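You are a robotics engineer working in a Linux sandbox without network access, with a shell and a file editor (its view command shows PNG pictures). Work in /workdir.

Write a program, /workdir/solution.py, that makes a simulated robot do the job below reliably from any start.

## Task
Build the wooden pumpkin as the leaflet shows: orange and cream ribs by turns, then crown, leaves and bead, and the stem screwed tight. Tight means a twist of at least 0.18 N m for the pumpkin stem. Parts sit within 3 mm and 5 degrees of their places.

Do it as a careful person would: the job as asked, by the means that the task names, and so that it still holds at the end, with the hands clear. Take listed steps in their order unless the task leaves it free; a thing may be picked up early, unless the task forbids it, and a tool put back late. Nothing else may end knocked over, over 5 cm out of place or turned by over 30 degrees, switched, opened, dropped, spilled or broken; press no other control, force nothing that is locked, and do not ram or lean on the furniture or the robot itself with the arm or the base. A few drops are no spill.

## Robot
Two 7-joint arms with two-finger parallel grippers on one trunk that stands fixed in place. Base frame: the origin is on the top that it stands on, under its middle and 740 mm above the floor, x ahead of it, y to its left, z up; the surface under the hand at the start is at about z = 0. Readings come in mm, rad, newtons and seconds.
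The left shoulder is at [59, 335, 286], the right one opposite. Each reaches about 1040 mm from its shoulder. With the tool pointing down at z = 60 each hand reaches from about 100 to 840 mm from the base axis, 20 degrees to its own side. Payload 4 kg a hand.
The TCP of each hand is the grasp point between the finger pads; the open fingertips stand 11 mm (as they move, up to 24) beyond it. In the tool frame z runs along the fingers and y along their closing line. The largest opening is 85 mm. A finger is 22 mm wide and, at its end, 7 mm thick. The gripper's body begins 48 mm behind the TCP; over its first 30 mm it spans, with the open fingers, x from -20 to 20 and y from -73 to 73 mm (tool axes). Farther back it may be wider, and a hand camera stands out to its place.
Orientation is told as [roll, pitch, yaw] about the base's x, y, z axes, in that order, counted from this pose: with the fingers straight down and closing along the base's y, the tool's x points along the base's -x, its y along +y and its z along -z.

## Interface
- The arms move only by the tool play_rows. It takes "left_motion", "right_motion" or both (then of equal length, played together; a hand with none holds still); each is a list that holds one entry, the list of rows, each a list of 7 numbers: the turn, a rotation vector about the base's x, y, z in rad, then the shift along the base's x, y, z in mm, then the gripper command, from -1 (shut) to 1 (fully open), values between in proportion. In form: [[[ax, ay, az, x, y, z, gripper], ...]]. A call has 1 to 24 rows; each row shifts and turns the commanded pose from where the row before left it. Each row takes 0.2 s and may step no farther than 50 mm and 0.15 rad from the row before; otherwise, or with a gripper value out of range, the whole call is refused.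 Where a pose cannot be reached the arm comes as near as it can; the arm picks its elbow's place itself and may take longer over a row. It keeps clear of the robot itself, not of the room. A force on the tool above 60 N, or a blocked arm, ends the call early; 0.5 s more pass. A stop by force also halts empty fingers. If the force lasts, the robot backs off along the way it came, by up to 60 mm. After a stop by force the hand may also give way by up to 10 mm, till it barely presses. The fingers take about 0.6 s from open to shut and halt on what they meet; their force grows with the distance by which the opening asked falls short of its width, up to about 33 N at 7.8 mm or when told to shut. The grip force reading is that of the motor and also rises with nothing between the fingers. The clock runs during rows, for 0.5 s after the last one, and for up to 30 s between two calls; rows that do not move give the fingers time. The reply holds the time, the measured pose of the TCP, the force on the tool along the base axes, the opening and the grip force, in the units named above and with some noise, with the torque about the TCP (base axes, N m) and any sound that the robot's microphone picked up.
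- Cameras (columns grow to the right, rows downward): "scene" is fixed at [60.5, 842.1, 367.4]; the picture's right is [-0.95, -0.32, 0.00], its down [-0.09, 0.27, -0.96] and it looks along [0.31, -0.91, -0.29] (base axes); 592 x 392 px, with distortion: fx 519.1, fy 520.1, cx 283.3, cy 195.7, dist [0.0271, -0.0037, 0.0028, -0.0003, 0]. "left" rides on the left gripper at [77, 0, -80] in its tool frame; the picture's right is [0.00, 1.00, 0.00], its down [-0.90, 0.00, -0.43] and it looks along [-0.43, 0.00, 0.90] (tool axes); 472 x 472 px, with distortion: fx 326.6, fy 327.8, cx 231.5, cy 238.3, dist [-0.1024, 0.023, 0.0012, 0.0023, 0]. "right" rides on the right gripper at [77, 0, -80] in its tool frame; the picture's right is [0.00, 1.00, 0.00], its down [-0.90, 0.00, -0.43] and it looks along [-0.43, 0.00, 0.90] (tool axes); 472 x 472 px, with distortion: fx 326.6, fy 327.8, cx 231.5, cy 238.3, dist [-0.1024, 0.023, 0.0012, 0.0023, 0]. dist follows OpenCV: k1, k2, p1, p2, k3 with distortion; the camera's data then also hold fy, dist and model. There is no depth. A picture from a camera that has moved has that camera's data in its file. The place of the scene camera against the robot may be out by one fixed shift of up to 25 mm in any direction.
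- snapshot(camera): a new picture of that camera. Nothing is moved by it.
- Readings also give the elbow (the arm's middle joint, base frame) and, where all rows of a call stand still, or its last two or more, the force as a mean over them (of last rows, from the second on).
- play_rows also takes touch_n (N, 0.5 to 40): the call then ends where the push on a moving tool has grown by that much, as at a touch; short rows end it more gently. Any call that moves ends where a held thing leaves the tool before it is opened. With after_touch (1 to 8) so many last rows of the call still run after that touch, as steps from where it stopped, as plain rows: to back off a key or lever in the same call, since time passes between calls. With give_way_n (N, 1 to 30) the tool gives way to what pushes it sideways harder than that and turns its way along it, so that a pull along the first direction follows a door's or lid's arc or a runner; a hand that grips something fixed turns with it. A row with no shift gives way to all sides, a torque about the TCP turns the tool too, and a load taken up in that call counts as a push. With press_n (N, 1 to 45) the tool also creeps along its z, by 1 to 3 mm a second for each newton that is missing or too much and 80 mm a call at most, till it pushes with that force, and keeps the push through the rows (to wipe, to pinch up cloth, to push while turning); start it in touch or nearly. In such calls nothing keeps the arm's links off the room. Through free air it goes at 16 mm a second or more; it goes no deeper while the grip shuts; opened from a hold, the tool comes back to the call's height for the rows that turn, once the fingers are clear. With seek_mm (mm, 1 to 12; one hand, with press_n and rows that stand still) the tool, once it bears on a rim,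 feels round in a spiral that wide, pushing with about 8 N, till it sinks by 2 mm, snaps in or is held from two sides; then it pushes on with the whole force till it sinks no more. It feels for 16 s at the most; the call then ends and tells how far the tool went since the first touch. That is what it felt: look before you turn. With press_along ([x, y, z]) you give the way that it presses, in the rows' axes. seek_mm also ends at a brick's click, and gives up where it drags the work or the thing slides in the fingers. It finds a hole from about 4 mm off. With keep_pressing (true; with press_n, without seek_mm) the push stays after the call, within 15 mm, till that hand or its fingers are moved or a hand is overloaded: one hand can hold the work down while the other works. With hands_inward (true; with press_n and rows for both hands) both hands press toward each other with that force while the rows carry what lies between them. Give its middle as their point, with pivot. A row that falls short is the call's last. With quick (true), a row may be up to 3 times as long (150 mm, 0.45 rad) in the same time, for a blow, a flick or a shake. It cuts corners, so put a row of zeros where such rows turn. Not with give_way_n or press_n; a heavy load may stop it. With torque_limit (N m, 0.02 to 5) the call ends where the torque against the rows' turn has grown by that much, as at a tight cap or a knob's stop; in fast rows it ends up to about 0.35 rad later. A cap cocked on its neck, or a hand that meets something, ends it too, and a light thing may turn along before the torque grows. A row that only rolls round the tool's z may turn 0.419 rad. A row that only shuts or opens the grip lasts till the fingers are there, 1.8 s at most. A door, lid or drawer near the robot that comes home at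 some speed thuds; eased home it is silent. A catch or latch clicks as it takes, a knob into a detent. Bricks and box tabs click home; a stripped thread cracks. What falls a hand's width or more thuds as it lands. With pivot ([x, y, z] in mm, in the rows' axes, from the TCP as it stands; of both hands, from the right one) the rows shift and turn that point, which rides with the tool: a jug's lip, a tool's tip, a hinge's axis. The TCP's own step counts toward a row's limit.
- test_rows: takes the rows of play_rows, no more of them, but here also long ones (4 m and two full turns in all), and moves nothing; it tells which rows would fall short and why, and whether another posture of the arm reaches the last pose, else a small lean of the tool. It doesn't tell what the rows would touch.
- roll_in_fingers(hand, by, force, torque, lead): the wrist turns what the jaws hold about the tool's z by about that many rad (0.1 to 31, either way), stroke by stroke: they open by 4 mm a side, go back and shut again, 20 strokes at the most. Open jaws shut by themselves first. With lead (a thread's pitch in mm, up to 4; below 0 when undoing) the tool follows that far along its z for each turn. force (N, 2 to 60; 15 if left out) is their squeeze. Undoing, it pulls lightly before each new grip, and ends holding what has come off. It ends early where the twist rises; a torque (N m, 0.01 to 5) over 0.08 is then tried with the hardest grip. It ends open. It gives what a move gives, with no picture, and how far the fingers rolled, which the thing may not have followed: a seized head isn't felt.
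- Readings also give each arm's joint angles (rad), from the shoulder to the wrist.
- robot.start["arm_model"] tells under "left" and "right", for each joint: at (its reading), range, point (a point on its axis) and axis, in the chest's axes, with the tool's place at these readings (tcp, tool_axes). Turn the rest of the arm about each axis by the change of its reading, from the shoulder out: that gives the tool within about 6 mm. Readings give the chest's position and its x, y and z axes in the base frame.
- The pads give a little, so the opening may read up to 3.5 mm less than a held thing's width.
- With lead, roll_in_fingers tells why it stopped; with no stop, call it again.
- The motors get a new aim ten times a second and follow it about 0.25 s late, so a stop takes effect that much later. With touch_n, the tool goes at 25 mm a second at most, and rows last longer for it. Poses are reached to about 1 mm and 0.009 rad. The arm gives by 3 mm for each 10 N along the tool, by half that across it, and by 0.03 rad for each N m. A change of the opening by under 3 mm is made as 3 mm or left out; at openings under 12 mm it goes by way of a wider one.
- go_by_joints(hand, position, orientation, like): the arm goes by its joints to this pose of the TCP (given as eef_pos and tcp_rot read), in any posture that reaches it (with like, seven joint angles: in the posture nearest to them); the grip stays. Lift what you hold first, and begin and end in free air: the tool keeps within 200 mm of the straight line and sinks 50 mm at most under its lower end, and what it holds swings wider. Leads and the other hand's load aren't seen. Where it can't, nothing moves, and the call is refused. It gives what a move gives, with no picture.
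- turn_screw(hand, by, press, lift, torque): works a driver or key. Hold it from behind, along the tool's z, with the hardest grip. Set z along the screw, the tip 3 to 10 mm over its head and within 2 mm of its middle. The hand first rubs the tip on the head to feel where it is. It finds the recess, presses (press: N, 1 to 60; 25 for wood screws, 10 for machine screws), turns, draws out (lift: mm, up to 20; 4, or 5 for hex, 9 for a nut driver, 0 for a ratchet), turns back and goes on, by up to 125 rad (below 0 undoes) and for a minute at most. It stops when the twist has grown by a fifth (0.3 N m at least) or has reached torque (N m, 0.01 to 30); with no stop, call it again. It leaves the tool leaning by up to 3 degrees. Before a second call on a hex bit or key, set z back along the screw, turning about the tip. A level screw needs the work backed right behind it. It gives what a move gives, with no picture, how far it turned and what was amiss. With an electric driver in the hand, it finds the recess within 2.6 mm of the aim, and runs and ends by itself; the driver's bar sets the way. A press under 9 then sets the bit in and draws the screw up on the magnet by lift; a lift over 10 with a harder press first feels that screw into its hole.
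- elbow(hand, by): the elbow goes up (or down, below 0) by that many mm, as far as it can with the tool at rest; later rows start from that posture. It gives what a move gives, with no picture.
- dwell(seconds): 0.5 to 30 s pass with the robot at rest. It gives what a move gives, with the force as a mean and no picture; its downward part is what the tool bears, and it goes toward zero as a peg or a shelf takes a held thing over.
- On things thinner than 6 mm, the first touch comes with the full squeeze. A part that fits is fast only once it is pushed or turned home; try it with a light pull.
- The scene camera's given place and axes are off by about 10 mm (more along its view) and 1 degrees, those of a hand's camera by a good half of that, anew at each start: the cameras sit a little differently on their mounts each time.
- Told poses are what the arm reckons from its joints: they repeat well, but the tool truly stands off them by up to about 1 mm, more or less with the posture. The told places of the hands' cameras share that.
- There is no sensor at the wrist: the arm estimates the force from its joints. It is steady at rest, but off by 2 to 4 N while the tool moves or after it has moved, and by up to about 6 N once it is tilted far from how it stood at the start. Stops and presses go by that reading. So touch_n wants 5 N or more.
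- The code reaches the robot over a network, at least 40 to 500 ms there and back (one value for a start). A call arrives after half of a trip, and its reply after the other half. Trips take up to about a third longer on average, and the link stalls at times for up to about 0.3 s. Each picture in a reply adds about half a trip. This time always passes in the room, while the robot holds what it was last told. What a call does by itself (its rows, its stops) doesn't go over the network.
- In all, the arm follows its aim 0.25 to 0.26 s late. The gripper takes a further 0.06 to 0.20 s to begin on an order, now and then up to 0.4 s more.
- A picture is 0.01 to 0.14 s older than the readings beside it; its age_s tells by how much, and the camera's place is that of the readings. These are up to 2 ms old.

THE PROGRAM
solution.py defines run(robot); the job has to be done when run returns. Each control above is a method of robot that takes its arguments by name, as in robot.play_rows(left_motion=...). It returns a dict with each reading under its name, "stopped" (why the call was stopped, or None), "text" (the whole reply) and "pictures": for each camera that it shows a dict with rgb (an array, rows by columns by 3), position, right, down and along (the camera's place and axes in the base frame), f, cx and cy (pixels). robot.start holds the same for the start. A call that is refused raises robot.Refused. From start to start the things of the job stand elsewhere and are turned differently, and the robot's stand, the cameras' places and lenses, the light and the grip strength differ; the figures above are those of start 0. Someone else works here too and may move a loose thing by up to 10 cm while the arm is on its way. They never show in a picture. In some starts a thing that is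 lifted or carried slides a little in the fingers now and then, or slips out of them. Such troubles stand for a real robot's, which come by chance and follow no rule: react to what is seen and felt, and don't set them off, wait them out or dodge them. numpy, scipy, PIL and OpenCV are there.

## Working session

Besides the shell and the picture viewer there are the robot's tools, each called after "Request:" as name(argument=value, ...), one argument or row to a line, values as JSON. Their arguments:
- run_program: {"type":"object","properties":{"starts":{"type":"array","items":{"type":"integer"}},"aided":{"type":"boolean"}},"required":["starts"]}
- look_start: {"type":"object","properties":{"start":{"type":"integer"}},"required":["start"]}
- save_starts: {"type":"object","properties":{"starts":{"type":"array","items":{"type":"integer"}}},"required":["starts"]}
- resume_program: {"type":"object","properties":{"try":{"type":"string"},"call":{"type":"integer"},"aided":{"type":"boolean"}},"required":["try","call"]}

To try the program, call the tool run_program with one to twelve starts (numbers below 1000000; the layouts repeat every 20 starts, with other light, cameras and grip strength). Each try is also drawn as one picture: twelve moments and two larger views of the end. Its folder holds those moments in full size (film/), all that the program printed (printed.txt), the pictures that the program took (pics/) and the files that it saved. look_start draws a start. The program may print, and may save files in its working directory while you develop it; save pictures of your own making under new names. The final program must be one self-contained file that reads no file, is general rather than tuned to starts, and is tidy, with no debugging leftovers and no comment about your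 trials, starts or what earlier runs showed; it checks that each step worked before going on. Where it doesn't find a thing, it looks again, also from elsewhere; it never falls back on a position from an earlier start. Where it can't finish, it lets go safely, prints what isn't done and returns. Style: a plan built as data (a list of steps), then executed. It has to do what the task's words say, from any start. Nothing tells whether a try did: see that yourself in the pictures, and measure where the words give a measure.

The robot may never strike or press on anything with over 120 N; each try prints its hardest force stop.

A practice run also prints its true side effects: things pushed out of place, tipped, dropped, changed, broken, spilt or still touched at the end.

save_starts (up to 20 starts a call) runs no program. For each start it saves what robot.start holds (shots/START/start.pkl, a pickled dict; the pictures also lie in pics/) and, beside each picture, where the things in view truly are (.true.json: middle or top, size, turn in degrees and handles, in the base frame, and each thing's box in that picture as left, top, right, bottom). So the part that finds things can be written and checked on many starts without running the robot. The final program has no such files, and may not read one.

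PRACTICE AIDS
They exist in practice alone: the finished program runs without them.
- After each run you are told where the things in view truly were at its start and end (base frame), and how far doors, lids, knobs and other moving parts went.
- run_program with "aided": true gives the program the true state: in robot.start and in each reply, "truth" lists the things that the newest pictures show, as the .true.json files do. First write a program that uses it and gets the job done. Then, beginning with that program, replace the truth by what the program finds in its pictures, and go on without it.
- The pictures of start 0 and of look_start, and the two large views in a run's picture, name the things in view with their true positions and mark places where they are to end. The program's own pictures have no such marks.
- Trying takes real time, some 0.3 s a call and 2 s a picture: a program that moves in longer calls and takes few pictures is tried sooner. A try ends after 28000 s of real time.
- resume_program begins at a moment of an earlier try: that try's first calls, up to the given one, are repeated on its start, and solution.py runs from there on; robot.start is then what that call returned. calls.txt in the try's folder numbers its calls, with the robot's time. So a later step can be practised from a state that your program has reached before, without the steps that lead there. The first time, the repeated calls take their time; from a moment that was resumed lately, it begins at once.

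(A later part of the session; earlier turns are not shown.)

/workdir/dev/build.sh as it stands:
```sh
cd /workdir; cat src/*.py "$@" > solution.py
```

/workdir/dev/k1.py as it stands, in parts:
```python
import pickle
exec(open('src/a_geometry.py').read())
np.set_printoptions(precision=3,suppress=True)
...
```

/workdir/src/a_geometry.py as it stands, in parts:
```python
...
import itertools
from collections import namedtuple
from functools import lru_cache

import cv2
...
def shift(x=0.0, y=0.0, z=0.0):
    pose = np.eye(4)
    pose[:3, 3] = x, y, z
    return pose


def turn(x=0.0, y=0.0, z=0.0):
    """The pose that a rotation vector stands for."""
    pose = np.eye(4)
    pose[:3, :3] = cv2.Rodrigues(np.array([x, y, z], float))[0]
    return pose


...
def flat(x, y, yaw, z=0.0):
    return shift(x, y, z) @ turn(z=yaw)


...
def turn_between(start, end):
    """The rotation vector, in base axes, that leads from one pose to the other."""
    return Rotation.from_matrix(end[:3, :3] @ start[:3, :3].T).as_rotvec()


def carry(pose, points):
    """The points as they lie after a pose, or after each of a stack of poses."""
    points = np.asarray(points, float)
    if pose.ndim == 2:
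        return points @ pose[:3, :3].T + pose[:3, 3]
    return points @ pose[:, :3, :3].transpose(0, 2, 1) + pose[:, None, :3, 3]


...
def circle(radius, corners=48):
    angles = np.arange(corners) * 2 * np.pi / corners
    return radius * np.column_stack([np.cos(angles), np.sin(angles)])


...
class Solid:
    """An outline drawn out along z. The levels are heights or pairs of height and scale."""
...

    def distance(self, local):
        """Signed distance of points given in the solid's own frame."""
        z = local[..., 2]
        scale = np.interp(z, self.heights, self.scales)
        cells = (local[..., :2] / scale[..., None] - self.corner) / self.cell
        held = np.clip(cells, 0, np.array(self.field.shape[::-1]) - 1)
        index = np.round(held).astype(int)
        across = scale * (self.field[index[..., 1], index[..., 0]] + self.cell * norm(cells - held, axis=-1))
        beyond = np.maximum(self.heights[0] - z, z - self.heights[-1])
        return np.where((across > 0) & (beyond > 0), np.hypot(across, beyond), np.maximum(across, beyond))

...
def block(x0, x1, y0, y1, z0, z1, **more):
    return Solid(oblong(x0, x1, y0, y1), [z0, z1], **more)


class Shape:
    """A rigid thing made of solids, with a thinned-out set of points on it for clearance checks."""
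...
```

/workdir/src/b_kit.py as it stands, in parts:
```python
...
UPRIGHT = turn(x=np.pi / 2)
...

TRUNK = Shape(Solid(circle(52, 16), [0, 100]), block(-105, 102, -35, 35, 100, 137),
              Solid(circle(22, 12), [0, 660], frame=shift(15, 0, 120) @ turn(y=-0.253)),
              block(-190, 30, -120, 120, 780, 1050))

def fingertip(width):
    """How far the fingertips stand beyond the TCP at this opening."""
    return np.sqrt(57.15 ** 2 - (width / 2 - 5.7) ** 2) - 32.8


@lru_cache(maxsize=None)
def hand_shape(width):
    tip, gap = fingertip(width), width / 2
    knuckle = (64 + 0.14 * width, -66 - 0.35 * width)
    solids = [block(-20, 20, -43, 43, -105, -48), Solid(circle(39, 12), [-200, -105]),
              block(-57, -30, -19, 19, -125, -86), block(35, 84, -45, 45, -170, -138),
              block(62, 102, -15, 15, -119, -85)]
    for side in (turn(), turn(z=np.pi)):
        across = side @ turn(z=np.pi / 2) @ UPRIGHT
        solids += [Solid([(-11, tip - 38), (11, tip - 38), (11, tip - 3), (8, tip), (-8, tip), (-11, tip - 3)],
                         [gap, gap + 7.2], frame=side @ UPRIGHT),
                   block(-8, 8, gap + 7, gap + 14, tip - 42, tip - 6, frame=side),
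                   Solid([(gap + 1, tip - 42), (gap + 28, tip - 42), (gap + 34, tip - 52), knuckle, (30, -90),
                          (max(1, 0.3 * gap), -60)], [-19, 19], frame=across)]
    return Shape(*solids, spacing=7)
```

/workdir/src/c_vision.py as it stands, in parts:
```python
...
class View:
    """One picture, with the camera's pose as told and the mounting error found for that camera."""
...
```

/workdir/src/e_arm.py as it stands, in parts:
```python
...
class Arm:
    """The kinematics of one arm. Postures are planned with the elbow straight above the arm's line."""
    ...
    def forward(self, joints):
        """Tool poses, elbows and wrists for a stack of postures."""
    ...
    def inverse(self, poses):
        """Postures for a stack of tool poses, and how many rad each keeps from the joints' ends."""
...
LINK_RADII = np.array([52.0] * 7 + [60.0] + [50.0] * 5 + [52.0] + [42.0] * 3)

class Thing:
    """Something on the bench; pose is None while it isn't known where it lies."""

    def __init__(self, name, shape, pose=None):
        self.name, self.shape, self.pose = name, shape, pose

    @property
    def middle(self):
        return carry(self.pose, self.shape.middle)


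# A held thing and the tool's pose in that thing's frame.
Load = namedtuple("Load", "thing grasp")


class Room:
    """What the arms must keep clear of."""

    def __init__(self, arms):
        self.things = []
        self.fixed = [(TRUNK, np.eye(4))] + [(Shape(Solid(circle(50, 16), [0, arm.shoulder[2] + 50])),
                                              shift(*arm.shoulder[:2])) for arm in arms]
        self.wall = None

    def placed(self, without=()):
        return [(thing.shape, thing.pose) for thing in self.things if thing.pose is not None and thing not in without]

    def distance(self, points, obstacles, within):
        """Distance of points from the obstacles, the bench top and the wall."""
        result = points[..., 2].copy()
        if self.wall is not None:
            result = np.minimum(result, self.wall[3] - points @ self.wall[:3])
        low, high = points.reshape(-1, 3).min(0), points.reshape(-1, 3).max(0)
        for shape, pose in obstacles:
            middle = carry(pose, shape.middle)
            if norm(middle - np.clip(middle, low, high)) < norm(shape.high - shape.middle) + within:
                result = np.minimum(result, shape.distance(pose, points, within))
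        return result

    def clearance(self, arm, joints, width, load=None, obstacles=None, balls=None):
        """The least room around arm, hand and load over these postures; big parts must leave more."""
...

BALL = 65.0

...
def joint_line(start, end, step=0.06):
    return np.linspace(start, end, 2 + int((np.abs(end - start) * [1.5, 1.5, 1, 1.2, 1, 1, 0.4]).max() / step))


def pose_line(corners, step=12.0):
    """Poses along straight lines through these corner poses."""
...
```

View /tmp/a.png

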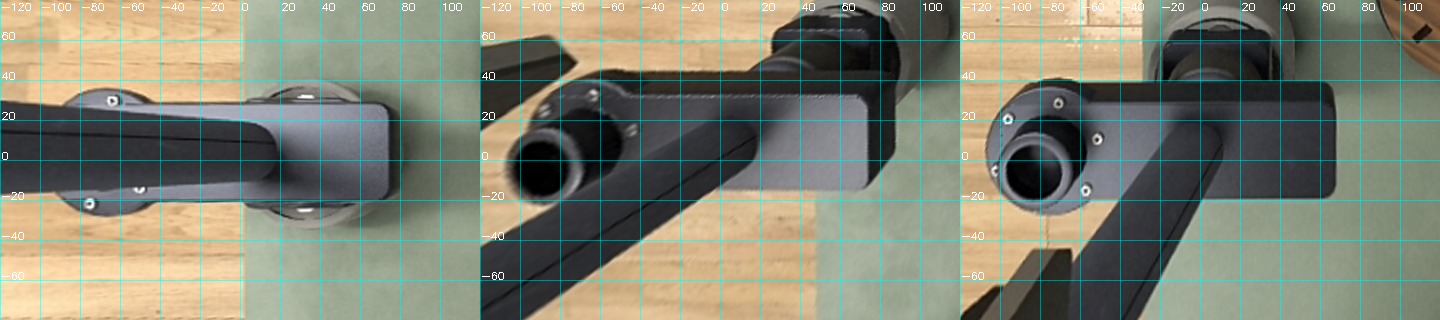

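```bash
cd /workdir; python - <<'E'
import re
p='src/b_kit.py'; s=open(p).read()
s=s.replace('''TRUNK = Shape(Solid(circle(52, 16), [0, 100]), block(-105, 102, -35, 35, 100, 137),
              Solid(circle(22, 12), [0, 660], frame=shift(15, 0, 120) @ turn(y=-0.253)),
              block(-190, 30, -120, 120, 780, 1050))''','''TRUNK = Shape(Solid(circle(49, 16), [0, 55]), block(-32, 32, -32, 32, 55, 88), block(-112, 72, -26, 26, 85, 106),
              Solid(circle(18, 12), [0, 700], frame=shift(2, 0, 100) @ turn(y=-0.235)),
              block(-190, 30, -120, 120, 780, 1050))''')
i=s.index('@lru_cache(maxsize=None)\ndef hand_shape')
s=s[:i]+'''@lru_cache(maxsize=None)
def finger_shape(width):
    tip, gap = fingertip(width), width / 2
    knuckle = (64 + 0.14 * width, -66 - 0.35 * width)
    solids = [block(-20, 20, -43, 43, -105, -48)]
    for side in (turn(), turn(z=np.pi)):
        across = side @ turn(z=np.pi / 2) @ UPRIGHT
        solids += [Solid([(-11, tip - 38), (11, tip - 38), (11, tip - 3), (8, tip), (-8, tip), (-11, tip - 3)],
                         [gap, gap + 7.2], frame=side @ UPRIGHT),
                   block(-8, 8, gap + 7, gap + 14, tip - 42, tip - 6, frame=side),
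                   Solid([(gap + 1, tip - 42), (gap + 28, tip - 42), (gap + 34, tip - 52), knuckle, (30, -90),
                          (max(1, 0.3 * gap), -60)], [-19, 19], frame=across)]
    return Shape(*solids)


@lru_cache(maxsize=None)
def hand_shape(width):
    return Shape(*finger_shape(width).solids, Solid(circle(39, 12), [-200, -105]), block(-57, -30, -19, 19, -125, -86),
                 block(35, 84, -45, 45, -170, -138), block(62, 102, -15, 15, -119, -85), spacing=7)
'''
open(p,'w').write(s)
p='src/a_geometry.py'; s=open(p).read()
s=s.replace('''    def distance(self, local):
        """Signed''','''    def moved(self, pose):
        solid = copy(self)
        solid.frame, solid.inverse = pose @ self.frame, inv(pose @ self.frame)
        return solid

    def distance(self, local):
        """Signed''')
s=s.replace("from collections import namedtuple\n","from collections import namedtuple\nfrom copy import copy\n")
open(p,'w').write(s)
E
python - <<'E'
import pickle
d=pickle.load(open('/workdir/shots/3/start.pkl','rb'))
print({k:v for k,v in d.items() if k not in('pictures','text','arm_model','truth')})
print(d['arm_model']['left']['range'],d['arm_model']['right']['range'])
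print({k:v for k,v in d['pictures']['left'].items() if k!='rgb'})
E
cat runs/008_start1/calls.txt | head -20; ls runs/008_start1/pics; cat runs/008_start1/pics/*001*json | head -c 1500
```

```text
{'stopped': None, 'time': 0.0, 'left_eef_pos': [459.8, -3.3, 369.2], 'left_tcp_rot': [0.0, 0.0, 0.0], 'left_wrist_force': [0.0, 0.0, 0.0], 'left_moment': [0.0, 0.0, 0.0], 'left_width': 85.1, 'left_gripper_force': 0.0, 'left_joint angles': [0.593, 0.525, -0.199, 0.967, 0.099, 1.658, 2.384], 'left_elbow': [237.0, 217.0, 650.9], 'right_eef_pos': [399.8, -368.8, 289.4], 'right_tcp_rot': [0.0, -0.002, -0.003], 'right_wrist_force': [0.0, 0.0, 0.0], 'right_moment': [0.0, 0.0, 0.0], 'right_width': 85.1, 'right_gripper_force': 0.0, 'right_joint angles': [1.932, -0.703, 1.333, 1.831, 0.682, 1.52, 2.431], 'right_elbow': [164.1, -577.0, 611.0], 'chest position': [0.1, 0.1, 285.7], 'chest axes': [[1.0, -0.0004, 0.0], [0.0004, 1.0, 0.0], [0.0, 0.0, 1.0]]}
[[-3.05433, 3.05433], [-2.19911, 2.19911], [-3.05433, 3.05433], [0.03491, 2.53073], [-3.05433, 3.05433], [-2.04204, 2.04204], [-3.05433, 3.05433]] [[-3.05433, 3.05433], [-2.19911, 2.19911], [-3.05433, 3.05433], [0.03491, 2.53073], [-3.05433, 3.05433], [-2.04204, 2.04204], [-3.05433, 3.05433]]
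{'position': array([382.7,  -3.1, 449. ]), 'right': array([7.e-04, 1.e+00, 1.e-04]), 'down': array([ 9.018e-01, -7.000e-04,  4.322e-01]), 'along': array([ 4.322e-01, -1.000e-04, -9.018e-01]), 'f': 326.6, 'cx': 231.5, 'cy': 238.3, 'fy': 327.8, 'dist': array([-0.1024,  0.023 ,  0.0012,  0.0023,  0.    ]), 'model': 'radial', 'age_s': 0.05}
1 3.3 s play_rows
2 6.7 s play_rows
3 10.0 s play_rows
4 12.5 s play_rows
5 12.9 s snapshot
6 15.6 s play_rows
7 16.1 s snapshot
8 18.4 s play_rows
9 18.9 s snapshot
10 22.5 s play_rows
11 23.8 s play_rows
12 24.2 s test_rows
13 24.7 s test_rows
14 25.2 s test_rows
15 25.6 s test_rows
16 26.1 s test_rows
17 27.8 s play_rows
18 28.9 s play_rows
19 29.4 s test_rows
20 29.9 s test_rows
000_left.json
000_left.png
000_right.json
000_right.png
000_scene.json
000_scene.png
007_left.json
007_left.png
009_left.json
009_left.png
012_left.json
012_left.png
048_left.json
048_left.png
060_left.json
060_left.pngcat: 'runs/008_start1/pics/*001*json': No such file or directory
```

```bash
cd /workdir; python - <<'E'
p='src/e_arm.py'; s=open(p).read()
i=s.index('class Thing:'); j=s.index('BALL = 65.0')
s=s[:i]+'''class Thing:
    """Something on the bench. Its place is its pose on its support: the bench (None), a thing or a hand."""

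    def __init__(self, name, shape, colour=None, grasps=()):
        self.name, self.shape, self.colour, self.grasps = name, shape, colour, grasps
        self.place = self.support = None

    def put(self, place, support=None):
        self.place, self.support = place, support

    @property
    def pose(self):
        return self.place if self.support is None else self.support.pose @ self.place

    @property
    def middle(self):
        return carry(self.pose, self.shape.middle)


class Room:
    """What the arms must keep clear of."""

    def __init__(self, arms, things):
        self.things = things
        self.fixed = [(TRUNK, np.eye(4))] + [(Shape(Solid(circle(49, 16), [0, arm.shoulder[2] + 50])),
                                              shift(*arm.shoulder[:2])) for arm in arms]
        self.wall = None

    def on(self, support):
        return [thing for thing in self.things if thing.support is support]

    def placed(self, without=()):
        """Shapes and poses of the things that stand at a known place."""
        return [(thing.shape, thing.pose) for thing in self.things if thing.place is not None
                and thing not in without and (thing.support is None or thing.support in self.things)]

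    def whole(self, thing):
        """The shape of a thing together with all that sits on it."""
        if not self.on(thing):
            return thing.shape
        return Shape(*thing.shape.solids,
                     *(solid.moved(part.place) for part in self.on(thing) for solid in part.shape.solids))

    def distance(self, points, obstacles, within):
        """Distance of points from the obstacles, the bench top and the wall."""
        result = points[..., 2].copy()
        if self.wall is not None:
            result = np.minimum(result, self.wall[3] - points @ self.wall[:3])
        low, high = points.reshape(-1, 3).min(0), points.reshape(-1, 3).max(0)
        for shape, pose in obstacles:
            middle = carry(pose, shape.middle)
            if norm(middle - np.clip(middle, low, high)) < norm(shape.high - shape.middle) + within:
                result = np.minimum(result, shape.distance(pose, points, within))
        return result

    def clearance(self, arm, joints, width, obstacles, balls=None, load=np.zeros((0, 3))):
        """The least room round arm, hand and the load's points over these postures; big parts must leave more."""
        poses, links = arm.links(joints)
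        hand = hand_shape(round(width)).points
        spare = np.append(np.interp(-hand[:, 2], [0, 45, 110], [0, 3, 8]), np.zeros(len(load)))
        points = carry(poses, np.vstack([hand, load]))
        own = norm(points[:, ::5, None] - links[:, None, :6], axis=-1).min() - LINK_RADII[0] - 5
        room = [own, (self.distance(points, obstacles, 40) - spare).min(),
                self.distance(points, self.fixed, 40)[points[..., 2] > 25].min(initial=99) - 6,
                (self.distance(links, obstacles, 100) - LINK_RADII).min() - 12,
                (self.distance(links[:, 3:], self.fixed, 100) - LINK_RADII[3:]).min() - 10]
        if balls is not None:
            room += [norm(points[:, ::5, None] - balls, axis=-1).min() - BALL - 10,
                     norm(links[:, :, None] - balls, axis=-1).min() - BALL - 65]
        return min(room)


'''+s[j:]
open(p,'w').write(s)
E
cat > src/g_hand.py <<'E'


# ------------------------------------------------------------------ driving one hand

class Hand:
    """One arm with its gripper and its camera. The aim is the pose that the arm was last told to take."""

    def __init__(self, robot, side):
        self.robot, self.side = robot, side
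        self.arm = Arm(robot.start["arm_model"][side], shift(*robot.start["chest position"]))
        self.note(robot.start)
        self.aim, self.opening, self.load = self.pose, self.width, None
        self.camera = inv(self.pose) @ View(robot.start["pictures"][side]).told
        self.mounting, self.calibrated = np.eye(4), False

    def note(self, reply):
        reading = {key.partition("_")[2]: value for key, value in reply.items() if key.startswith(self.side)}
        self.pose = shift(*reading["eef_pos"])
        self.pose[:3, :3] = Rotation.from_euler("xyz", reading["tcp_rot"]).as_matrix() @ DOWN[:3, :3]
        self.width, self.elbow = reading["width"], np.array(reading["elbow"])
        self.force, self.moment = np.array(reading["wrist_force"]), np.array(reading["moment"])
        self.reply = reply
        return reply["stopped"]

    @property
    def posture(self):
        return self.arm.inverse(self.pose[None])[0][0]

    def rows(self, poses):
        command = float(np.clip(self.opening / 42.5 - 1, -1, 1))
        return [[*turn_between(start, end).tolist(), *(end - start)[:3, 3].tolist(), command]
                for start, end in zip([self.aim, *poses], poses)]

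    def play(self, poses, **options):
        """Goes through these poses, one a row. Tells why it stopped early, if it did."""
        for first in range(0, len(poses), 24):
            some = poses[first:first + 24]
            stopped = self.note(self.robot.play_rows(**{self.side + "_motion": [self.rows(some)]}, **options))
            if stopped:
                line = pose_line([self.aim, *some], 0.2)
                nearest = min(line, key=lambda pose: apart(pose, self.pose))
                self.aim = nearest if apart(nearest, self.pose) < 3 else self.pose
                return stopped
            self.aim = some[-1]
        return None

    def move(self, *corners, step=20.0, **options):
        return self.play(pose_line([self.aim, *corners], step)[1:], **options)

    def grip(self, opening):
        self.opening = opening
        self.play([self.aim])

    def follow(self, way):
        """Goes along straight lines in joint space through these postures."""
        poses = []
        for start, end in zip(way, way[1:]):
            line = self.arm.forward(joint_line(start, end, 0.008))[0]
            rows = np.cumsum([0] + [max(norm((b - a)[:3, 3]) / 40, norm(turn_between(a, b)) / 0.125)
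                                    for a, b in zip(line, line[1:])])
            marks = np.linspace(0, rows[-1], 2 + int(rows[-1]))
            poses += [line[np.abs(rows - mark).argmin()] for mark in marks]
        return self.play(poses)

    def raise_elbow(self):
        """Brings the elbow back to where the plans expect it."""
        planned = self.arm.forward(self.posture[None])[1][0]
        if norm(planned - self.elbow) > 45:
            self.note(self.robot.elbow(hand=self.side, by=float(max(planned[2] - self.elbow[2], 0) + 15)))

    def look(self):
        picture = self.robot.snapshot(camera=self.side)["pictures"][self.side]
        return View(picture, self.mounting, [(finger_shape(round(self.width)), self.pose)])
E
python - <<'E'
p='/workdir/src/a_geometry.py'; s=open(p).read()
s=s.replace('''def carry(pose, points):''','''def apart(first, second):
    """How far two poses differ, a turn counting as the way of a point 100 mm out."""
    return norm((first - second)[:3, 3]) + 100 * norm(first[:3, :3] - second[:3, :3]) / np.sqrt(2)


def carry(pose, points):''')
open(p,'w').write(s)
E
cat > dev/spy.py <<'E'


# ---- dev only
import pickle, time
np.set_printoptions(precision=2, suppress=True, linewidth=200)
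class Spy:
    def __init__(s, robot):
        s._r = robot; s.start = robot.start; s.Refused = robot.Refused; s.shots = []; s.n = 0; s.truth = robot.start.get('truth'); s.last = robot.start
        s.shots += [dict(cam=c, pic=p, truth=s.truth, n=0, read={k: v for k, v in robot.start.items() if k != 'pictures'}) for c, p in robot.start['pictures'].items()]
    def __getattr__(s, name):
        def call(**k):
            r = getattr(s._r, name)(**k); s.n += 1
            if name == 'snapshot':
                s.truth = r.get('truth')
                s.shots.append(dict(cam=k['camera'], pic=r['pictures'][k['camera']], truth=s.truth, n=s.n, read={k: v for k, v in s.last.items() if k not in ('pictures', 'arm_model')}))
            elif name != 'test_rows':
                s.last = r
                if r.get('stopped'): print(f'   [{s.n}] {name} STOPPED:', r['stopped'][:200])
                if 'sound' in r['text'] or 'heard' in r['text']: print(f'   [{s.n}] SOUND', [l for l in r['text'].split('\n') if 'sound' in l or 'heard' in l])
            return r
        return call
    def save(s):
        pickle.dump(s.shots, open('shots.pkl', 'wb'))
E
cat > dev/e7.py <<'E'
def run(robot):
    robot = Spy(robot)
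    hands = [Hand(robot, s) for s in ('left', 'right')]
    def rep(h, t):
        print(t, h.side, 't', h.reply['time'], 'q', np.array(h.reply[h.side + '_joint angles']) * h.arm.signs, 'plan', h.posture, 'elbow off', round(norm(h.arm.forward(h.posture[None])[1][0] - h.elbow)), 'err', round(apart(h.pose, h.aim), 1))
    def goto(h, P):
        q, sl = h.arm.inverse(P[None]); 
        if sl[0] < 0: print('slack', sl)
        h.follow([h.posture, q[0]]); rep(h, 'go')
    try:
        for h in hands:
            rep(h, 'start')
            s = np.sign(h.arm.shoulder[1])
            h.move(shift(z=50) @ h.aim)
            goto(h, flat(310, s * 290, 0, 440) @ DOWN)
            h.raise_elbow(); rep(h, 'elbow')
        for h in hands:
            s = np.sign(h.arm.shoulder[1])
            for yaw in (0, 72, 144, 216, 288):
                goto(h, flat(350, s * 170, radians(s * (yaw+20)), 440) @ turn(y=radians(-8)) @ DOWN)
                h.raise_elbow()
                h.look()
            goto(h, flat(310, s * 290, s*np.pi/2, 440) @ DOWN)
    finally:
        robot.save()
E
sh dev/build.sh dev/spy.py dev/e7.py; python -c "
import solution"
```

```text
(no output)
```

Request:
run_program(
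  starts=[3,5,6,15],
  aided=true,
)

```text
start 3: the program crashed; ended at 37 s after 20 calls; force stops 0; side effects: none; picture: runs/009_start3/film.png
truly, at the start (base frame, mm): pumpkin base middle [202.0, -50.0, 92.0], turned -49.0 degrees; orange rib middle [216.0, 182.0, 69.0], turned -90.0 degrees; orange rib middle [258.0, 182.0, 69.0], turned -90.0 degrees; orange rib middle [300.0, 182.0, 69.0], turned -90.0 degrees; orange rib middle [342.0, 182.0, 69.0], turned -90.0 degrees; orange rib middle [384.0, 182.0, 69.0], turned -90.0 degrees; cream rib middle [216.0, -283.0, 69.0], turned 90.0 degrees; cream rib middle [258.0, -283.0, 69.0], turned 90.0 degrees; cream rib middle [300.0, -283.0, 69.0], turned 90.0 degrees; cream rib middle [342.0, -283.0, 69.0], turned 90.0 degrees; cream rib middle [384.0, -283.0, 69.0], turned 90.0 degrees; crown disc middle [107.0, 114.0, 6.0], turned -72.0 degrees; large leaf middle [226.0, 398.0, 4.0], turned 144.0 degrees; small leaf middle [120.0, -552.0, 4.0], turned 29.0 degrees; wooden bead middle [306.0, -422.0, 7.0], turned -71.0 degrees; pumpkin stem middle [283.0, -555.0, 12.0], turned 156.0 degrees
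truly, at the end (base frame, mm): pumpkin base middle [202.0, -50.0, 92.0], turned -49.0 degrees; orange rib middle [216.0, 182.0, 69.0], turned -90.0 degrees; orange rib middle [258.0, 182.0, 69.0], turned -90.0 degrees; orange rib middle [300.0, 182.0, 69.0], turned -90.0 degrees; orange rib middle [342.0, 182.0, 69.0], turned -90.0 degrees; orange rib middle [384.0, 182.0, 69.0], turned -90.0 degrees; cream rib middle [216.0, -283.0, 69.0], turned 90.0 degrees; cream rib middle [258.0, -283.0, 69.0], turned 90.0 degrees; cream rib middle [300.0, -283.0, 69.0], turned 90.0 degrees; cream rib middle [342.0, -283.0, 69.0], turned 90.0 degrees; cream rib middle [384.0, -283.0, 69.0], turned 90.0 degrees; crown disc middle [107.0, 114.0, 6.0], turned -72.0 degrees; small leaf middle [120.0, -552.0, 4.0], turned 29.0 degrees; wooden bead middle [306.0, -422.0, 7.0], turned -71.0 degrees; pumpkin stem middle [283.0, -555.0, 12.0], turned 156.0 degrees
72  2.99] elbow off 1 err 1.0
start right t 0.0 q [ 1.93 -0.7  -1.33  1.83 -0.68  1.52 -2.43] plan [-0.11  0.11  0.    1.8   0.    1.23  3.03] elbow off 266 err 0.0
slack [-0.08]
go right t 10.6 q [ 2.23 -1.   -0.9   1.69 -0.84  2.05 -3.06] plan [-0.06  0.03  0.    1.66 -0.    1.44  2.  ] elbow off 391 err 230.2
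elbow right t 11.7 q [ 2.23 -1.   -0.9   1.69 -0.84  2.05 -3.06] plan [-0.06  0.03  0.    1.66 -0.    1.44  2.  ] elbow off 391 err 230.3
go left t 13.7 q [-0.24 -0.01 -0.36  1.45  0.11  1.62  2.2 ] plan [-0.61 -0.02 -0.    1.46  0.12  1.62  2.2 ] elbow off 4 err 0.7
go left t 17.3 q [-0.32  0.12 -0.33  1.32  0.15  1.79  0.91] plan [-0.61  0.1   0.    1.33  0.11  1.79  0.95] elbow off 18 err 1.1
go left t 21.0 q [-0.33  0.15 -0.18  1.28 -0.    1.85 -0.23] plan [-0.48  0.15  0.    1.28 -0.03  1.85 -0.21] elbow off 14 err 1.3
go left t 24.6 q [-0.33  0.07 -0.05  1.38 -0.14  1.73 -1.37] plan [-0.37  0.06  0.    1.38 -0.14  1.73 -1.37] elbow off 6 err 1.1
go left t 28.4 q [-0.36 -0.04 -0.08  1.49 -0.07  1.58 -2.68] plan [-0.45 -0.05 -0.    1.49 -0.06  1.58 -2.69] elbow off 4 err 0.8
go left t 36.8 q [-0.55 -0.16  0.31  1.57  0.05  1.72  1.34] plan [-0.16 -0.14 -0.    1.56  0.    1.72  1.41] elbow off 29 err 1.1
Traceback (most recent call last):
  File "solution.py", line 786, in run
    goto(h, flat(350, s * 170, radians(s * (yaw+20)), 440) @ turn(y=radians(-8)) @ DOWN)
    ~~~~^^^^^^^^^^^^^^^^^^^^^^^^^^^^^^^^^^^^^^^^^^^^^^^^^^^^^^^^^^^^^^^^^^^^^^^^^^^^^^^^
  File "solution.py", line 775, in goto
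    h.follow([h.posture, q[0]]); rep(h, 'go')
    ~~~~~~~~^^^^^^^^^^^^^^^^^^^
  File "solution.py", line 733, in follow
    return self.play(poses)
           ~~~~~~~~~^^^^^^^
  File "solution.py", line 708, in play
    stopped = self.note(self.robot.play_rows(**{self.side + "_motion": [self.rows(some)]}, **options))
                        ~~~~~~~~~~~~~~~~~~~~^^^^^^^^^^^^^^^^^^^^^^^^^^^^^^^^^^^^^^^^^^^^^^^^^^^^^^^^^
  File "solution.py", line 755, in call
    r = getattr(s._r, name)(**k); s.n += 1
Refused: row 1 steps farther than a row can; nothing moved

start 5: the program ran to its end; ended at 63 s after 30 calls; force stops 0; side effects: none; picture: runs/009_start5/film.png
truly, at the start (base frame, mm): pumpkin base middle [318.0, 281.0, 92.0], turned -7.0 degrees; orange rib middle [166.0, 532.0, 69.0], turned -90.0 degrees; orange rib middle [208.0, 532.0, 69.0], turned -90.0 degrees; orange rib middle [250.0, 532.0, 69.0], turned -90.0 degrees; orange rib middle [292.0, 532.0, 69.0], turned -90.0 degrees; orange rib middle [334.0, 532.0, 69.0], turned -90.0 degrees; cream rib middle [166.0, 67.0, 69.0], turned 90.0 degrees; cream rib middle [208.0, 67.0, 69.0], turned 90.0 degrees; cream rib middle [250.0, 67.0, 69.0], turned 90.0 degrees; cream rib middle [292.0, 67.0, 69.0], turned 90.0 degrees; cream rib middle [334.0, 67.0, 69.0], turned 90.0 degrees; crown disc middle [198.0, 718.0, 6.0], turned 34.0 degrees; large leaf middle [346.0, 840.0, 4.0], turned -7.0 degrees; small leaf middle [102.0, 38.0, 4.0], turned 98.0 degrees; wooden bead middle [206.0, -123.0, 7.0], turned 172.0 degrees; pumpkin stem middle [232.0, -195.0, 12.0], turned 23.0 degrees
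truly, at the end (base frame, mm): pumpkin base middle [318.0, 281.0, 92.0], turned -7.0 degrees; orange rib middle [166.0, 532.0, 69.0], turned -90.0 degrees; orange rib middle [208.0, 532.0, 69.0], turned -90.0 degrees; orange rib middle [250.0, 532.0, 69.0], turned -90.0 degrees; orange rib middle [292.0, 532.0, 69.0], turned -90.0 degrees; orange rib middle [334.0, 532.0, 69.0], turned -90.0 degrees; cream rib middle [166.0, 67.0, 69.0], turned 90.0 degrees; cream rib middle [208.0, 67.0, 69.0], turned 90.0 degrees; cream rib middle [250.0, 67.0, 69.0], turned 90.0 degrees; cream rib middle [292.0, 67.0, 69.0], turned 90.0 degrees; cream rib middle [334.0, 67.0, 69.0], turned 90.0 degrees; crown disc middle [198.0, 718.0, 6.0], turned 34.0 degrees; large leaf middle [346.0, 840.0, 4.0], turned -7.0 degrees; small leaf middle [102.0, 38.0, 4.0], turned 98.0 degrees; wooden bead middle [206.0, -123.0, 7.0], turned 172.0 degrees; pumpkin stem middle [232.0, -195.0, 12.0], turned 23.0 degrees
start left t 0.0 q [ 0.92  0.43  0.52  1.39 -0.22  1.37 -1.69] plan [ 1.25  0.41  0.    1.38  0.    1.35 -1.89] elbow off 54 err 0.0
slack [-0.08]
go left t 13.6 q [ 0.22 -0.14 -0.29  1.55 -0.04  1.72  3.06] plan [-0.15 -0.14 -0.    1.56 -0.    1.72  2.99] elbow off 17 err 1.1
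elbow left t 13.6 q [ 0.22 -0.14 -0.29  1.55 -0.04  1.72  3.06] plan [-0.15 -0.14 -0.    1.56 -0.    1.72  2.99] elbow off 17 err 1.1
start right t 0.0 q [ 0.89  0.51  0.02  1.4  -0.01  1.23 -2.23] plan [ 0.9   0.51  0.    1.41 -0.    1.23 -2.24] elbow off 8 err 0.0
slack [-0.08]
go right t 17.9 q [ 0.41 -0.15 -0.2   1.57 -0.03  1.72 -2.94] plan [ 0.16 -0.14 -0.    1.56  0.    1.72 -2.98] elbow off 20 err 1.1
elbow right t 17.9 q [ 0.41 -0.15 -0.2   1.57 -0.03  1.72 -2.94] plan [ 0.16 -0.14 -0.    1.56  0.    1.72 -2.98] elbow off 20 err 1.1
go left t 19.7 q [ 0.02 -0.   -0.62  1.45  0.12  1.61  2.21] plan [-0.61 -0.02 -0.    1.46  0.12  1.61  2.19] elbow off 2 err 0.9
go left t 23.0 q [-0.13  0.14 -0.58  1.31  0.18  1.8   0.87] plan [-0.61  0.1   0.    1.33  0.11  1.79  0.95] elbow off 31 err 0.8
go left t 26.2 q [-0.17  0.17 -0.39  1.26  0.03  1.85 -0.27] plan [-0.48  0.15  0.    1.28 -0.03  1.85 -0.2 ] elbow off 27 err 1.1
go left t 29.4 q [-0.15  0.07 -0.23  1.37 -0.12  1.73 -1.38] plan [-0.37  0.06  0.    1.38 -0.14  1.73 -1.37] elbow off 12 err 1.4
go left t 32.6 q [-0.18 -0.04 -0.24  1.48 -0.07  1.58 -2.66] plan [-0.44 -0.05 -0.    1.49 -0.06  1.57 -2.68] elbow off 0 err 0.8
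go left t 40.5 q [-0.32 -0.14  0.13  1.56  0.02  1.72  1.39] plan [-0.16 -0.14 -0.    1.56  0.01  1.72  1.41] elbow off 15 err 1.8
go right t 42.2 q [ 0.54 -0.01  0.06  1.45 -0.11  1.62 -2.2 ] plan [ 0.61 -0.01 -0.    1.46 -0.11  1.62 -2.2 ] elbow off 5 err 1.3
go right t 45.4 q [ 0.57  0.1   0.04  1.33 -0.12  1.78 -0.95] plan [ 0.61  0.1   0.    1.34 -0.12  1.78 -0.95] elbow off 7 err 1.3
go right t 48.6 q [ 0.55  0.15 -0.09  1.28  0.04  1.85  0.18] plan [0.48 0.15 0.   1.28 0.03 1.85 0.2 ] elbow off 1 err 1.1
go right t 51.8 q [ 0.55  0.06 -0.19  1.39  0.15  1.73  1.36] plan [0.38 0.06 0.   1.38 0.14 1.73 1.38] elbow off 2 err 1.0
go right t 55.0 q [ 0.58 -0.05 -0.13  1.49  0.05  1.57  2.69] plan [ 0.45 -0.05 -0.    1.49  0.06  1.57  2.69] elbow off 8 err 1.3
go right t 62.8 q [ 0.92 -0.2  -0.59  1.57 -0.11  1.73 -1.25] plan [ 0.15 -0.14 -0.    1.56  0.    1.72 -1.42] elbow off 60 err 1.0

start 6: the program ran to its end; ended at 65 s after 33 calls; force stops 0; side effects: none; picture: runs/009_start6/film.png
truly, at the start (base frame, mm): pumpkin base middle [377.0, -98.0, 92.0], turned -37.0 degrees; orange rib middle [167.0, -134.0, 69.0], turned 0.0 degrees; orange rib middle [167.0, -92.0, 69.0], turned 0.0 degrees; orange rib middle [167.0, -50.0, 69.0], turned 0.0 degrees; orange rib middle [167.0, -8.0, 69.0], turned 0.0 degrees; orange rib middle [167.0, 34.0, 69.0], turned 0.0 degrees; cream rib middle [633.0, -134.0, 69.0], turned 180.0 degrees; cream rib middle [633.0, -92.0, 69.0], turned 180.0 degrees; cream rib middle [633.0, -50.0, 69.0], turned 180.0 degrees; cream rib middle [633.0, -8.0, 69.0], turned 180.0 degrees; cream rib middle [633.0, 34.0, 69.0], turned 180.0 degrees; crown disc middle [109.0, 168.0, 6.0], turned 111.0 degrees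; large leaf middle [1.0, -114.0, 4.0], turned -166.0 degrees; small leaf middle [813.0, -240.0, 4.0], turned 142.0 degrees; wooden bead middle [757.0, 72.0, 7.0], turned -78.0 degrees; pumpkin stem middle [892.0, -31.0, 12.0], turned -38.0 degrees
truly, at the end (base frame, mm): pumpkin base middle [377.0, -98.0, 92.0], turned -37.0 degrees; orange rib middle [167.0, -134.0, 69.0], turned 0.0 degrees; orange rib middle [167.0, -92.0, 69.0], turned 0.0 degrees; orange rib middle [167.0, -50.0, 69.0], turned 0.0 degrees; orange rib middle [167.0, -8.0, 69.0], turned 0.0 degrees; orange rib middle [167.0, 34.0, 69.0], turned 0.0 degrees; cream rib middle [633.0, -134.0, 69.0], turned 180.0 degrees; cream rib middle [633.0, -92.0, 69.0], turned 180.0 degrees; cream rib middle [633.0, -50.0, 69.0], turned 180.0 degrees; cream rib middle [633.0, -8.0, 69.0], turned 180.0 degrees; cream rib middle [633.0, 34.0, 69.0], turned 180.0 degrees; crown disc middle [109.0, 168.0, 6.0], turned 111.0 degrees; large leaf middle [1.0, -114.0, 4.0], turned -166.0 degrees; small leaf middle [813.0, -240.0, 4.0], turned 142.0 degrees; wooden bead middle [757.0, 72.0, 7.0], turned -78.0 degrees; pumpkin stem middle [892.0, -31.0, 12.0], turned -38.0 degrees
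start left t 0.0 q [-0.19  0.62 -0.52  1.19  0.3   1.41  2.46] plan [-0.47  0.56  0.    1.2  -0.    1.38  2.68] elbow off 73 err 0.0
slack [-0.08]
go left t 4.2 q [ 0.2  -0.14 -0.28  1.55 -0.04  1.72  3.06] plan [-0.16 -0.14 -0.    1.56 -0.    1.72  2.98] elbow off 16 err 1.0
elbow left t 4.2 q [ 0.2  -0.14 -0.28  1.55 -0.04  1.72  3.06] plan [-0.16 -0.14 -0.    1.56 -0.    1.72  2.98] elbow off 16 err 1.0
start right t 0.0 q [-0.59  0.7   1.26  1.46 -0.67  1.46 -2.47] plan [ 0.09  0.39  0.    1.49 -0.    1.27 -3.05] elbow off 192 err 0.0
slack [-0.08]
go right t 8.0 q [-1.43  0.37  2.11  1.54 -0.33  1.78 -2.5 ] plan [ 0.16 -0.14 -0.    1.56 -0.    1.72 -2.98] elbow off 153 err 1.3
elbow right t 9.6 q [-1.69  0.25  2.15  1.54 -0.21  1.74 -2.7 ] plan [ 0.16 -0.14 -0.    1.56 -0.    1.72 -2.98] elbow off 93 err 0.9
go left t 11.6 q [-0.   -0.   -0.6   1.45  0.12  1.62  2.2 ] plan [-0.62 -0.02 -0.    1.46  0.12  1.62  2.19] elbow off 2 err 1.2
go left t 15.2 q [-0.14  0.13 -0.56  1.32  0.18  1.79  0.88] plan [-0.61  0.1   0.    1.34  0.11  1.78  0.95] elbow off 30 err 1.2
go left t 18.8 q [-0.13  0.17 -0.44  1.27  0.03  1.85 -0.28] plan [-0.48  0.15  0.    1.28 -0.03  1.85 -0.2 ] elbow off 30 err 0.8
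go left t 22.6 q [-0.12  0.07 -0.27  1.38 -0.12  1.72 -1.39] plan [-0.37  0.06  0.    1.38 -0.14  1.72 -1.37] elbow off 12 err 1.2
go left t 26.1 q [-0.15 -0.04 -0.27  1.48 -0.07  1.58 -2.66] plan [-0.45 -0.05 -0.    1.49 -0.06  1.57 -2.69] elbow off 1 err 1.2
go left t 34.6 q [-0.28 -0.14  0.11  1.56  0.01  1.72  1.4 ] plan [-0.16 -0.14 -0.    1.56 -0.    1.72  1.42] elbow off 13 err 1.2
go right t 36.4 q [-1.61 -0.02  2.13  1.44 -0.09  1.61 -2.27] plan [ 0.61 -0.01 -0.    1.46 -0.11  1.62 -2.19] elbow off 18 err 1.5
go right t 40.0 q [-1.73 -0.22  2.01  1.31  0.07  1.79 -1.24] plan [ 0.61  0.11  0.    1.33 -0.11  1.79 -0.95] elbow off 80 err 1.1
go right t 44.6 q [-1.81 -0.38  1.72  1.25  0.35  1.94 -0.27] plan [0.48 0.15 0.   1.28 0.03 1.85 0.2 ] elbow off 137 err 1.2
go right t 50.1 q [-1.79 -0.19  1.86  1.35  0.31  1.8   1.1 ] plan [0.38 0.06 0.   1.38 0.13 1.73 1.38] elbow off 81 err 0.9
go right t 54.8 q [-1.26 -0.26  1.27  1.46  0.35  1.67  2.3 ] plan [ 0.45 -0.04 -0.    1.48  0.06  1.58  2.69] elbow off 116 err 1.2
go right t 64.5 q [-0.47 -0.15  0.5   1.54  0.07  1.73 -1.54] plan [ 0.16 -0.14 -0.    1.56 -0.    1.72 -1.41] elbow off 33 err 1.2

start 15: the program ran to its end; ended at 75 s after 30 calls; force stops 0; side effects: none; picture: runs/009_start15/film.png
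truly, at the start (base frame, mm): pumpkin base middle [427.0, -320.0, 92.0], turned 30.0 degrees; orange rib middle [165.0, -142.0, 69.0], turned -45.0 degrees; orange rib middle [195.0, -113.0, 69.0], turned -45.0 degrees; orange rib middle [224.0, -83.0, 69.0], turned -45.0 degrees; orange rib middle [254.0, -53.0, 69.0], turned -45.0 degrees; orange rib middle [284.0, -24.0, 69.0], turned -45.0 degrees; cream rib middle [494.0, -471.0, 69.0], turned 135.0 degrees; cream rib middle [524.0, -442.0, 69.0], turned 135.0 degrees; cream rib middle [553.0, -412.0, 69.0], turned 135.0 degrees; cream rib middle [583.0, -382.0, 69.0], turned 135.0 degrees; cream rib middle [613.0, -352.0, 69.0], turned 135.0 degrees; crown disc middle [41.0, -110.0, 6.0], turned 63.0 degrees; small leaf middle [557.0, -623.0, 4.0], turned -121.0 degrees; wooden bead middle [612.0, -561.0, 7.0], turned 67.0 degrees; pumpkin stem middle [767.0, -584.0, 12.0], turned -118.0 degrees; leaflet middle [555.0, 49.0, 133.0], turned -35.0 degrees
truly, at the end (base frame, mm): pumpkin base middle [427.0, -320.0, 92.0], turned 30.0 degrees; orange rib middle [165.0, -142.0, 69.0], turned -45.0 degrees; orange rib middle [195.0, -113.0, 69.0], turned -45.0 degrees; orange rib middle [224.0, -83.0, 69.0], turned -45.0 degrees; orange rib middle [254.0, -53.0, 69.0], turned -45.0 degrees; orange rib middle [284.0, -24.0, 69.0], turned -45.0 degrees; cream rib middle [494.0, -471.0, 69.0], turned 135.0 degrees; cream rib middle [524.0, -442.0, 69.0], turned 135.0 degrees; cream rib middle [553.0, -412.0, 69.0], turned 135.0 degrees; cream rib middle [583.0, -382.0, 69.0], turned 135.0 degrees; cream rib middle [613.0, -352.0, 69.0], turned 135.0 degrees; crown disc middle [41.0, -110.0, 6.0], turned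 63.0 degrees; large leaf middle [166.0, 84.0, 4.0], turned -103.0 degrees; small leaf middle [557.0, -623.0, 4.0], turned -121.0 degrees; wooden bead middle [612.0, -561.0, 7.0], turned 67.0 degrees; pumpkin stem middle [767.0, -584.0, 12.0], turned -118.0 degrees
start left t 0.0 q [-0.61  0.76 -0.1   0.76  0.07  1.62  2.46] plan [-0.65  0.76  0.    0.77  0.    1.62  2.5 ] elbow off 16 err 0.0
slack [-0.08]
go left t 5.4 q [-0.09 -0.14 -0.05  1.56 -0.01  1.72  3.  ] plan [-0.16 -0.14 -0.    1.56  0.    1.72  2.98] elbow off 2 err 0.9
elbow left t 5.4 q [-0.09 -0.14 -0.05  1.56 -0.01  1.72  3.  ] plan [-0.16 -0.14 -0.    1.56  0.    1.72  2.98] elbow off 2 err 0.9
start right t 0.0 q [-1.97  0.14  0.81  1.72 -0.11  1.32  2.  ] plan [-1.26  0.08  0.    1.74 -0.    1.32  1.88] elbow off 42 err 0.0
slack [-0.08]
go right t 20.4 q [-0.23 -0.14  0.31  1.55  0.04  1.72 -3.06] plan [ 0.16 -0.14 -0.    1.56 -0.    1.72 -2.98] elbow off 18 err 1.1
elbow right t 20.4 q [-0.23 -0.14  0.31  1.55  0.04  1.72 -3.06] plan [ 0.16 -0.14 -0.    1.56 -0.    1.72 -2.98] elbow off 18 err 1.1
go left t 22.5 q [-0.27 -0.   -0.34  1.45  0.11  1.62  2.2 ] plan [-0.61 -0.01 -0.    1.46  0.11  1.62  2.19] elbow off 4 err 1.8
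go left t 27.2 q [-0.35  0.12 -0.3   1.32  0.14  1.79  0.91] plan [-0.61  0.1   0.    1.33  0.11  1.79  0.95] elbow off 18 err 1.3
go left t 31.1 q [-0.36  0.15 -0.15  1.28 -0.01  1.85 -0.23] plan [-0.48  0.15  0.    1.28 -0.03  1.85 -0.21] elbow off 13 err 1.1
go left t 35.3 q [-0.35  0.07 -0.03  1.38 -0.14  1.73 -1.38] plan [-0.38  0.06  0.    1.38 -0.14  1.73 -1.38] elbow off 6 err 0.6
go left t 39.3 q [-0.38 -0.05 -0.06  1.49 -0.07  1.57 -2.68] plan [-0.45 -0.05 -0.    1.49 -0.06  1.57 -2.69] elbow off 4 err 0.7
go left t 48.2 q [-0.6  -0.16  0.35  1.57  0.06  1.72  1.32] plan [-0.16 -0.14 -0.    1.56  0.    1.72  1.41] elbow off 33 err 1.5
go right t 50.3 q [-0.03  0.    0.64  1.44 -0.12  1.62 -2.2 ] plan [ 0.61 -0.01 -0.    1.45 -0.12  1.62 -2.19] elbow off 4 err 1.3
go right t 54.3 q [ 0.12  0.14  0.58  1.32 -0.18  1.8  -0.87] plan [ 0.61  0.1   0.    1.33 -0.11  1.79 -0.95] elbow off 31 err 1.1
go right t 58.3 q [ 0.16  0.17  0.4   1.27 -0.03  1.85  0.27] plan [0.48 0.15 0.   1.28 0.03 1.85 0.2 ] elbow off 27 err 1.1
go right t 62.3 q [0.15 0.07 0.24 1.37 0.12 1.73 1.39] plan [0.38 0.06 0.   1.38 0.14 1.73 1.37] elbow off 12 err 0.9
go right t 66.3 q [ 0.18 -0.04  0.24  1.48  0.07  1.58  2.67] plan [ 0.45 -0.05 -0.    1.49  0.06  1.57  2.69] elbow off 0 err 1.4
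go right t 75.2 q [ 0.32 -0.14 -0.13  1.56 -0.02  1.72 -1.39] plan [ 0.16 -0.14 -0.    1.56  0.    1.72 -1.41] elbow off 15 err 0.7
```

```bash
cd /workdir; grep -n "like" dev/e*.py | head; cat > dev/e8.py <<'E'
def run(robot):
    robot = Spy(robot)
    hands = [Hand(robot, s) for s in ('left', 'right')]
    def rep(h, t):
        print(t, h.side, 't', h.reply['time'], 'q', np.array(h.reply[h.side + '_joint angles']) * h.arm.signs, 'plan', h.posture, 'elbow off', round(norm(h.arm.forward(h.posture[None])[1][0] - h.elbow)), 'err', round(apart(h.pose, h.aim), 1))
    def goto(h, P):
        q, sl = h.arm.inverse(P[None]); 
        if sl[0] < 0: print('slack', sl)
        h.follow([h.posture, q[0]]); rep(h, 'go')
    def byj(h, P):
        q, sl = h.arm.inverse(P[None])
        try:
            h.note(robot.go_by_joints(hand=h.side, position=P[:3,3].tolist(), orientation=Rotation.from_matrix(P[:3,:3]@DOWN[:3,:3]).as_euler('xyz').tolist(), like=(q[0]*h.arm.signs).tolist())); h.aim=P
            print(h.reply['text'][:100])
        except robot.Refused as e: print('REF', e)
        rep(h,'byj')
    try:
        h=hands[1]; s=-1
        rep(h,'start')
        byj(h, flat(400, s * 250, s*0.5, 400) @ DOWN)
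        byj(h, flat(400, s * 250, s*0.5, 400) @ DOWN)
        goto(h, flat(400, s * 250, s*1.5, 300) @ DOWN)
        goto(h, flat(300, -30, s*1.5, 300) @ DOWN)
        goto(h, flat(300, -30, s*4.5, 250) @ DOWN)
        goto(h, flat(150, -530, s*4.5, 200) @ DOWN)
        goto(h, flat(280, -330, s*3, 200) @ DOWN)
        goto(h, flat(680, -330, s*3, 300) @ DOWN)
        h.move(shift(150)@h.aim); print(h.reply['text'][:400]); print(h.pose[:3,3])
        h.move(shift(-30)@h.aim); print(h.reply['text'][:100]); print(h.pose[:3,3])
    finally:
        robot.save()
E
sh dev/build.sh dev/spy.py dev/e8.py
```

```text
dev/e5.py:14:    gj('left',[450,200,330],rz(D(90))@R0,like=[0.3,0.3,0,1.5,0,1.4,0])
dev/e5.py:15:    gj('left',[100,750,330],rz(D(90))@R0,like=[-1.5,0.3,0,1.5,0,1.4,0])
dev/e5.py:16:    gj('left',[250,0,330],rz(D(90))@R0,like=[1,0.3,0,1.5,0,1.4,0])
dev/e5.py:17:    gj('left',[560,50,330],rz(D(90))@R0,like=[1,0.3,0,1.5,0,1.4,0])
```

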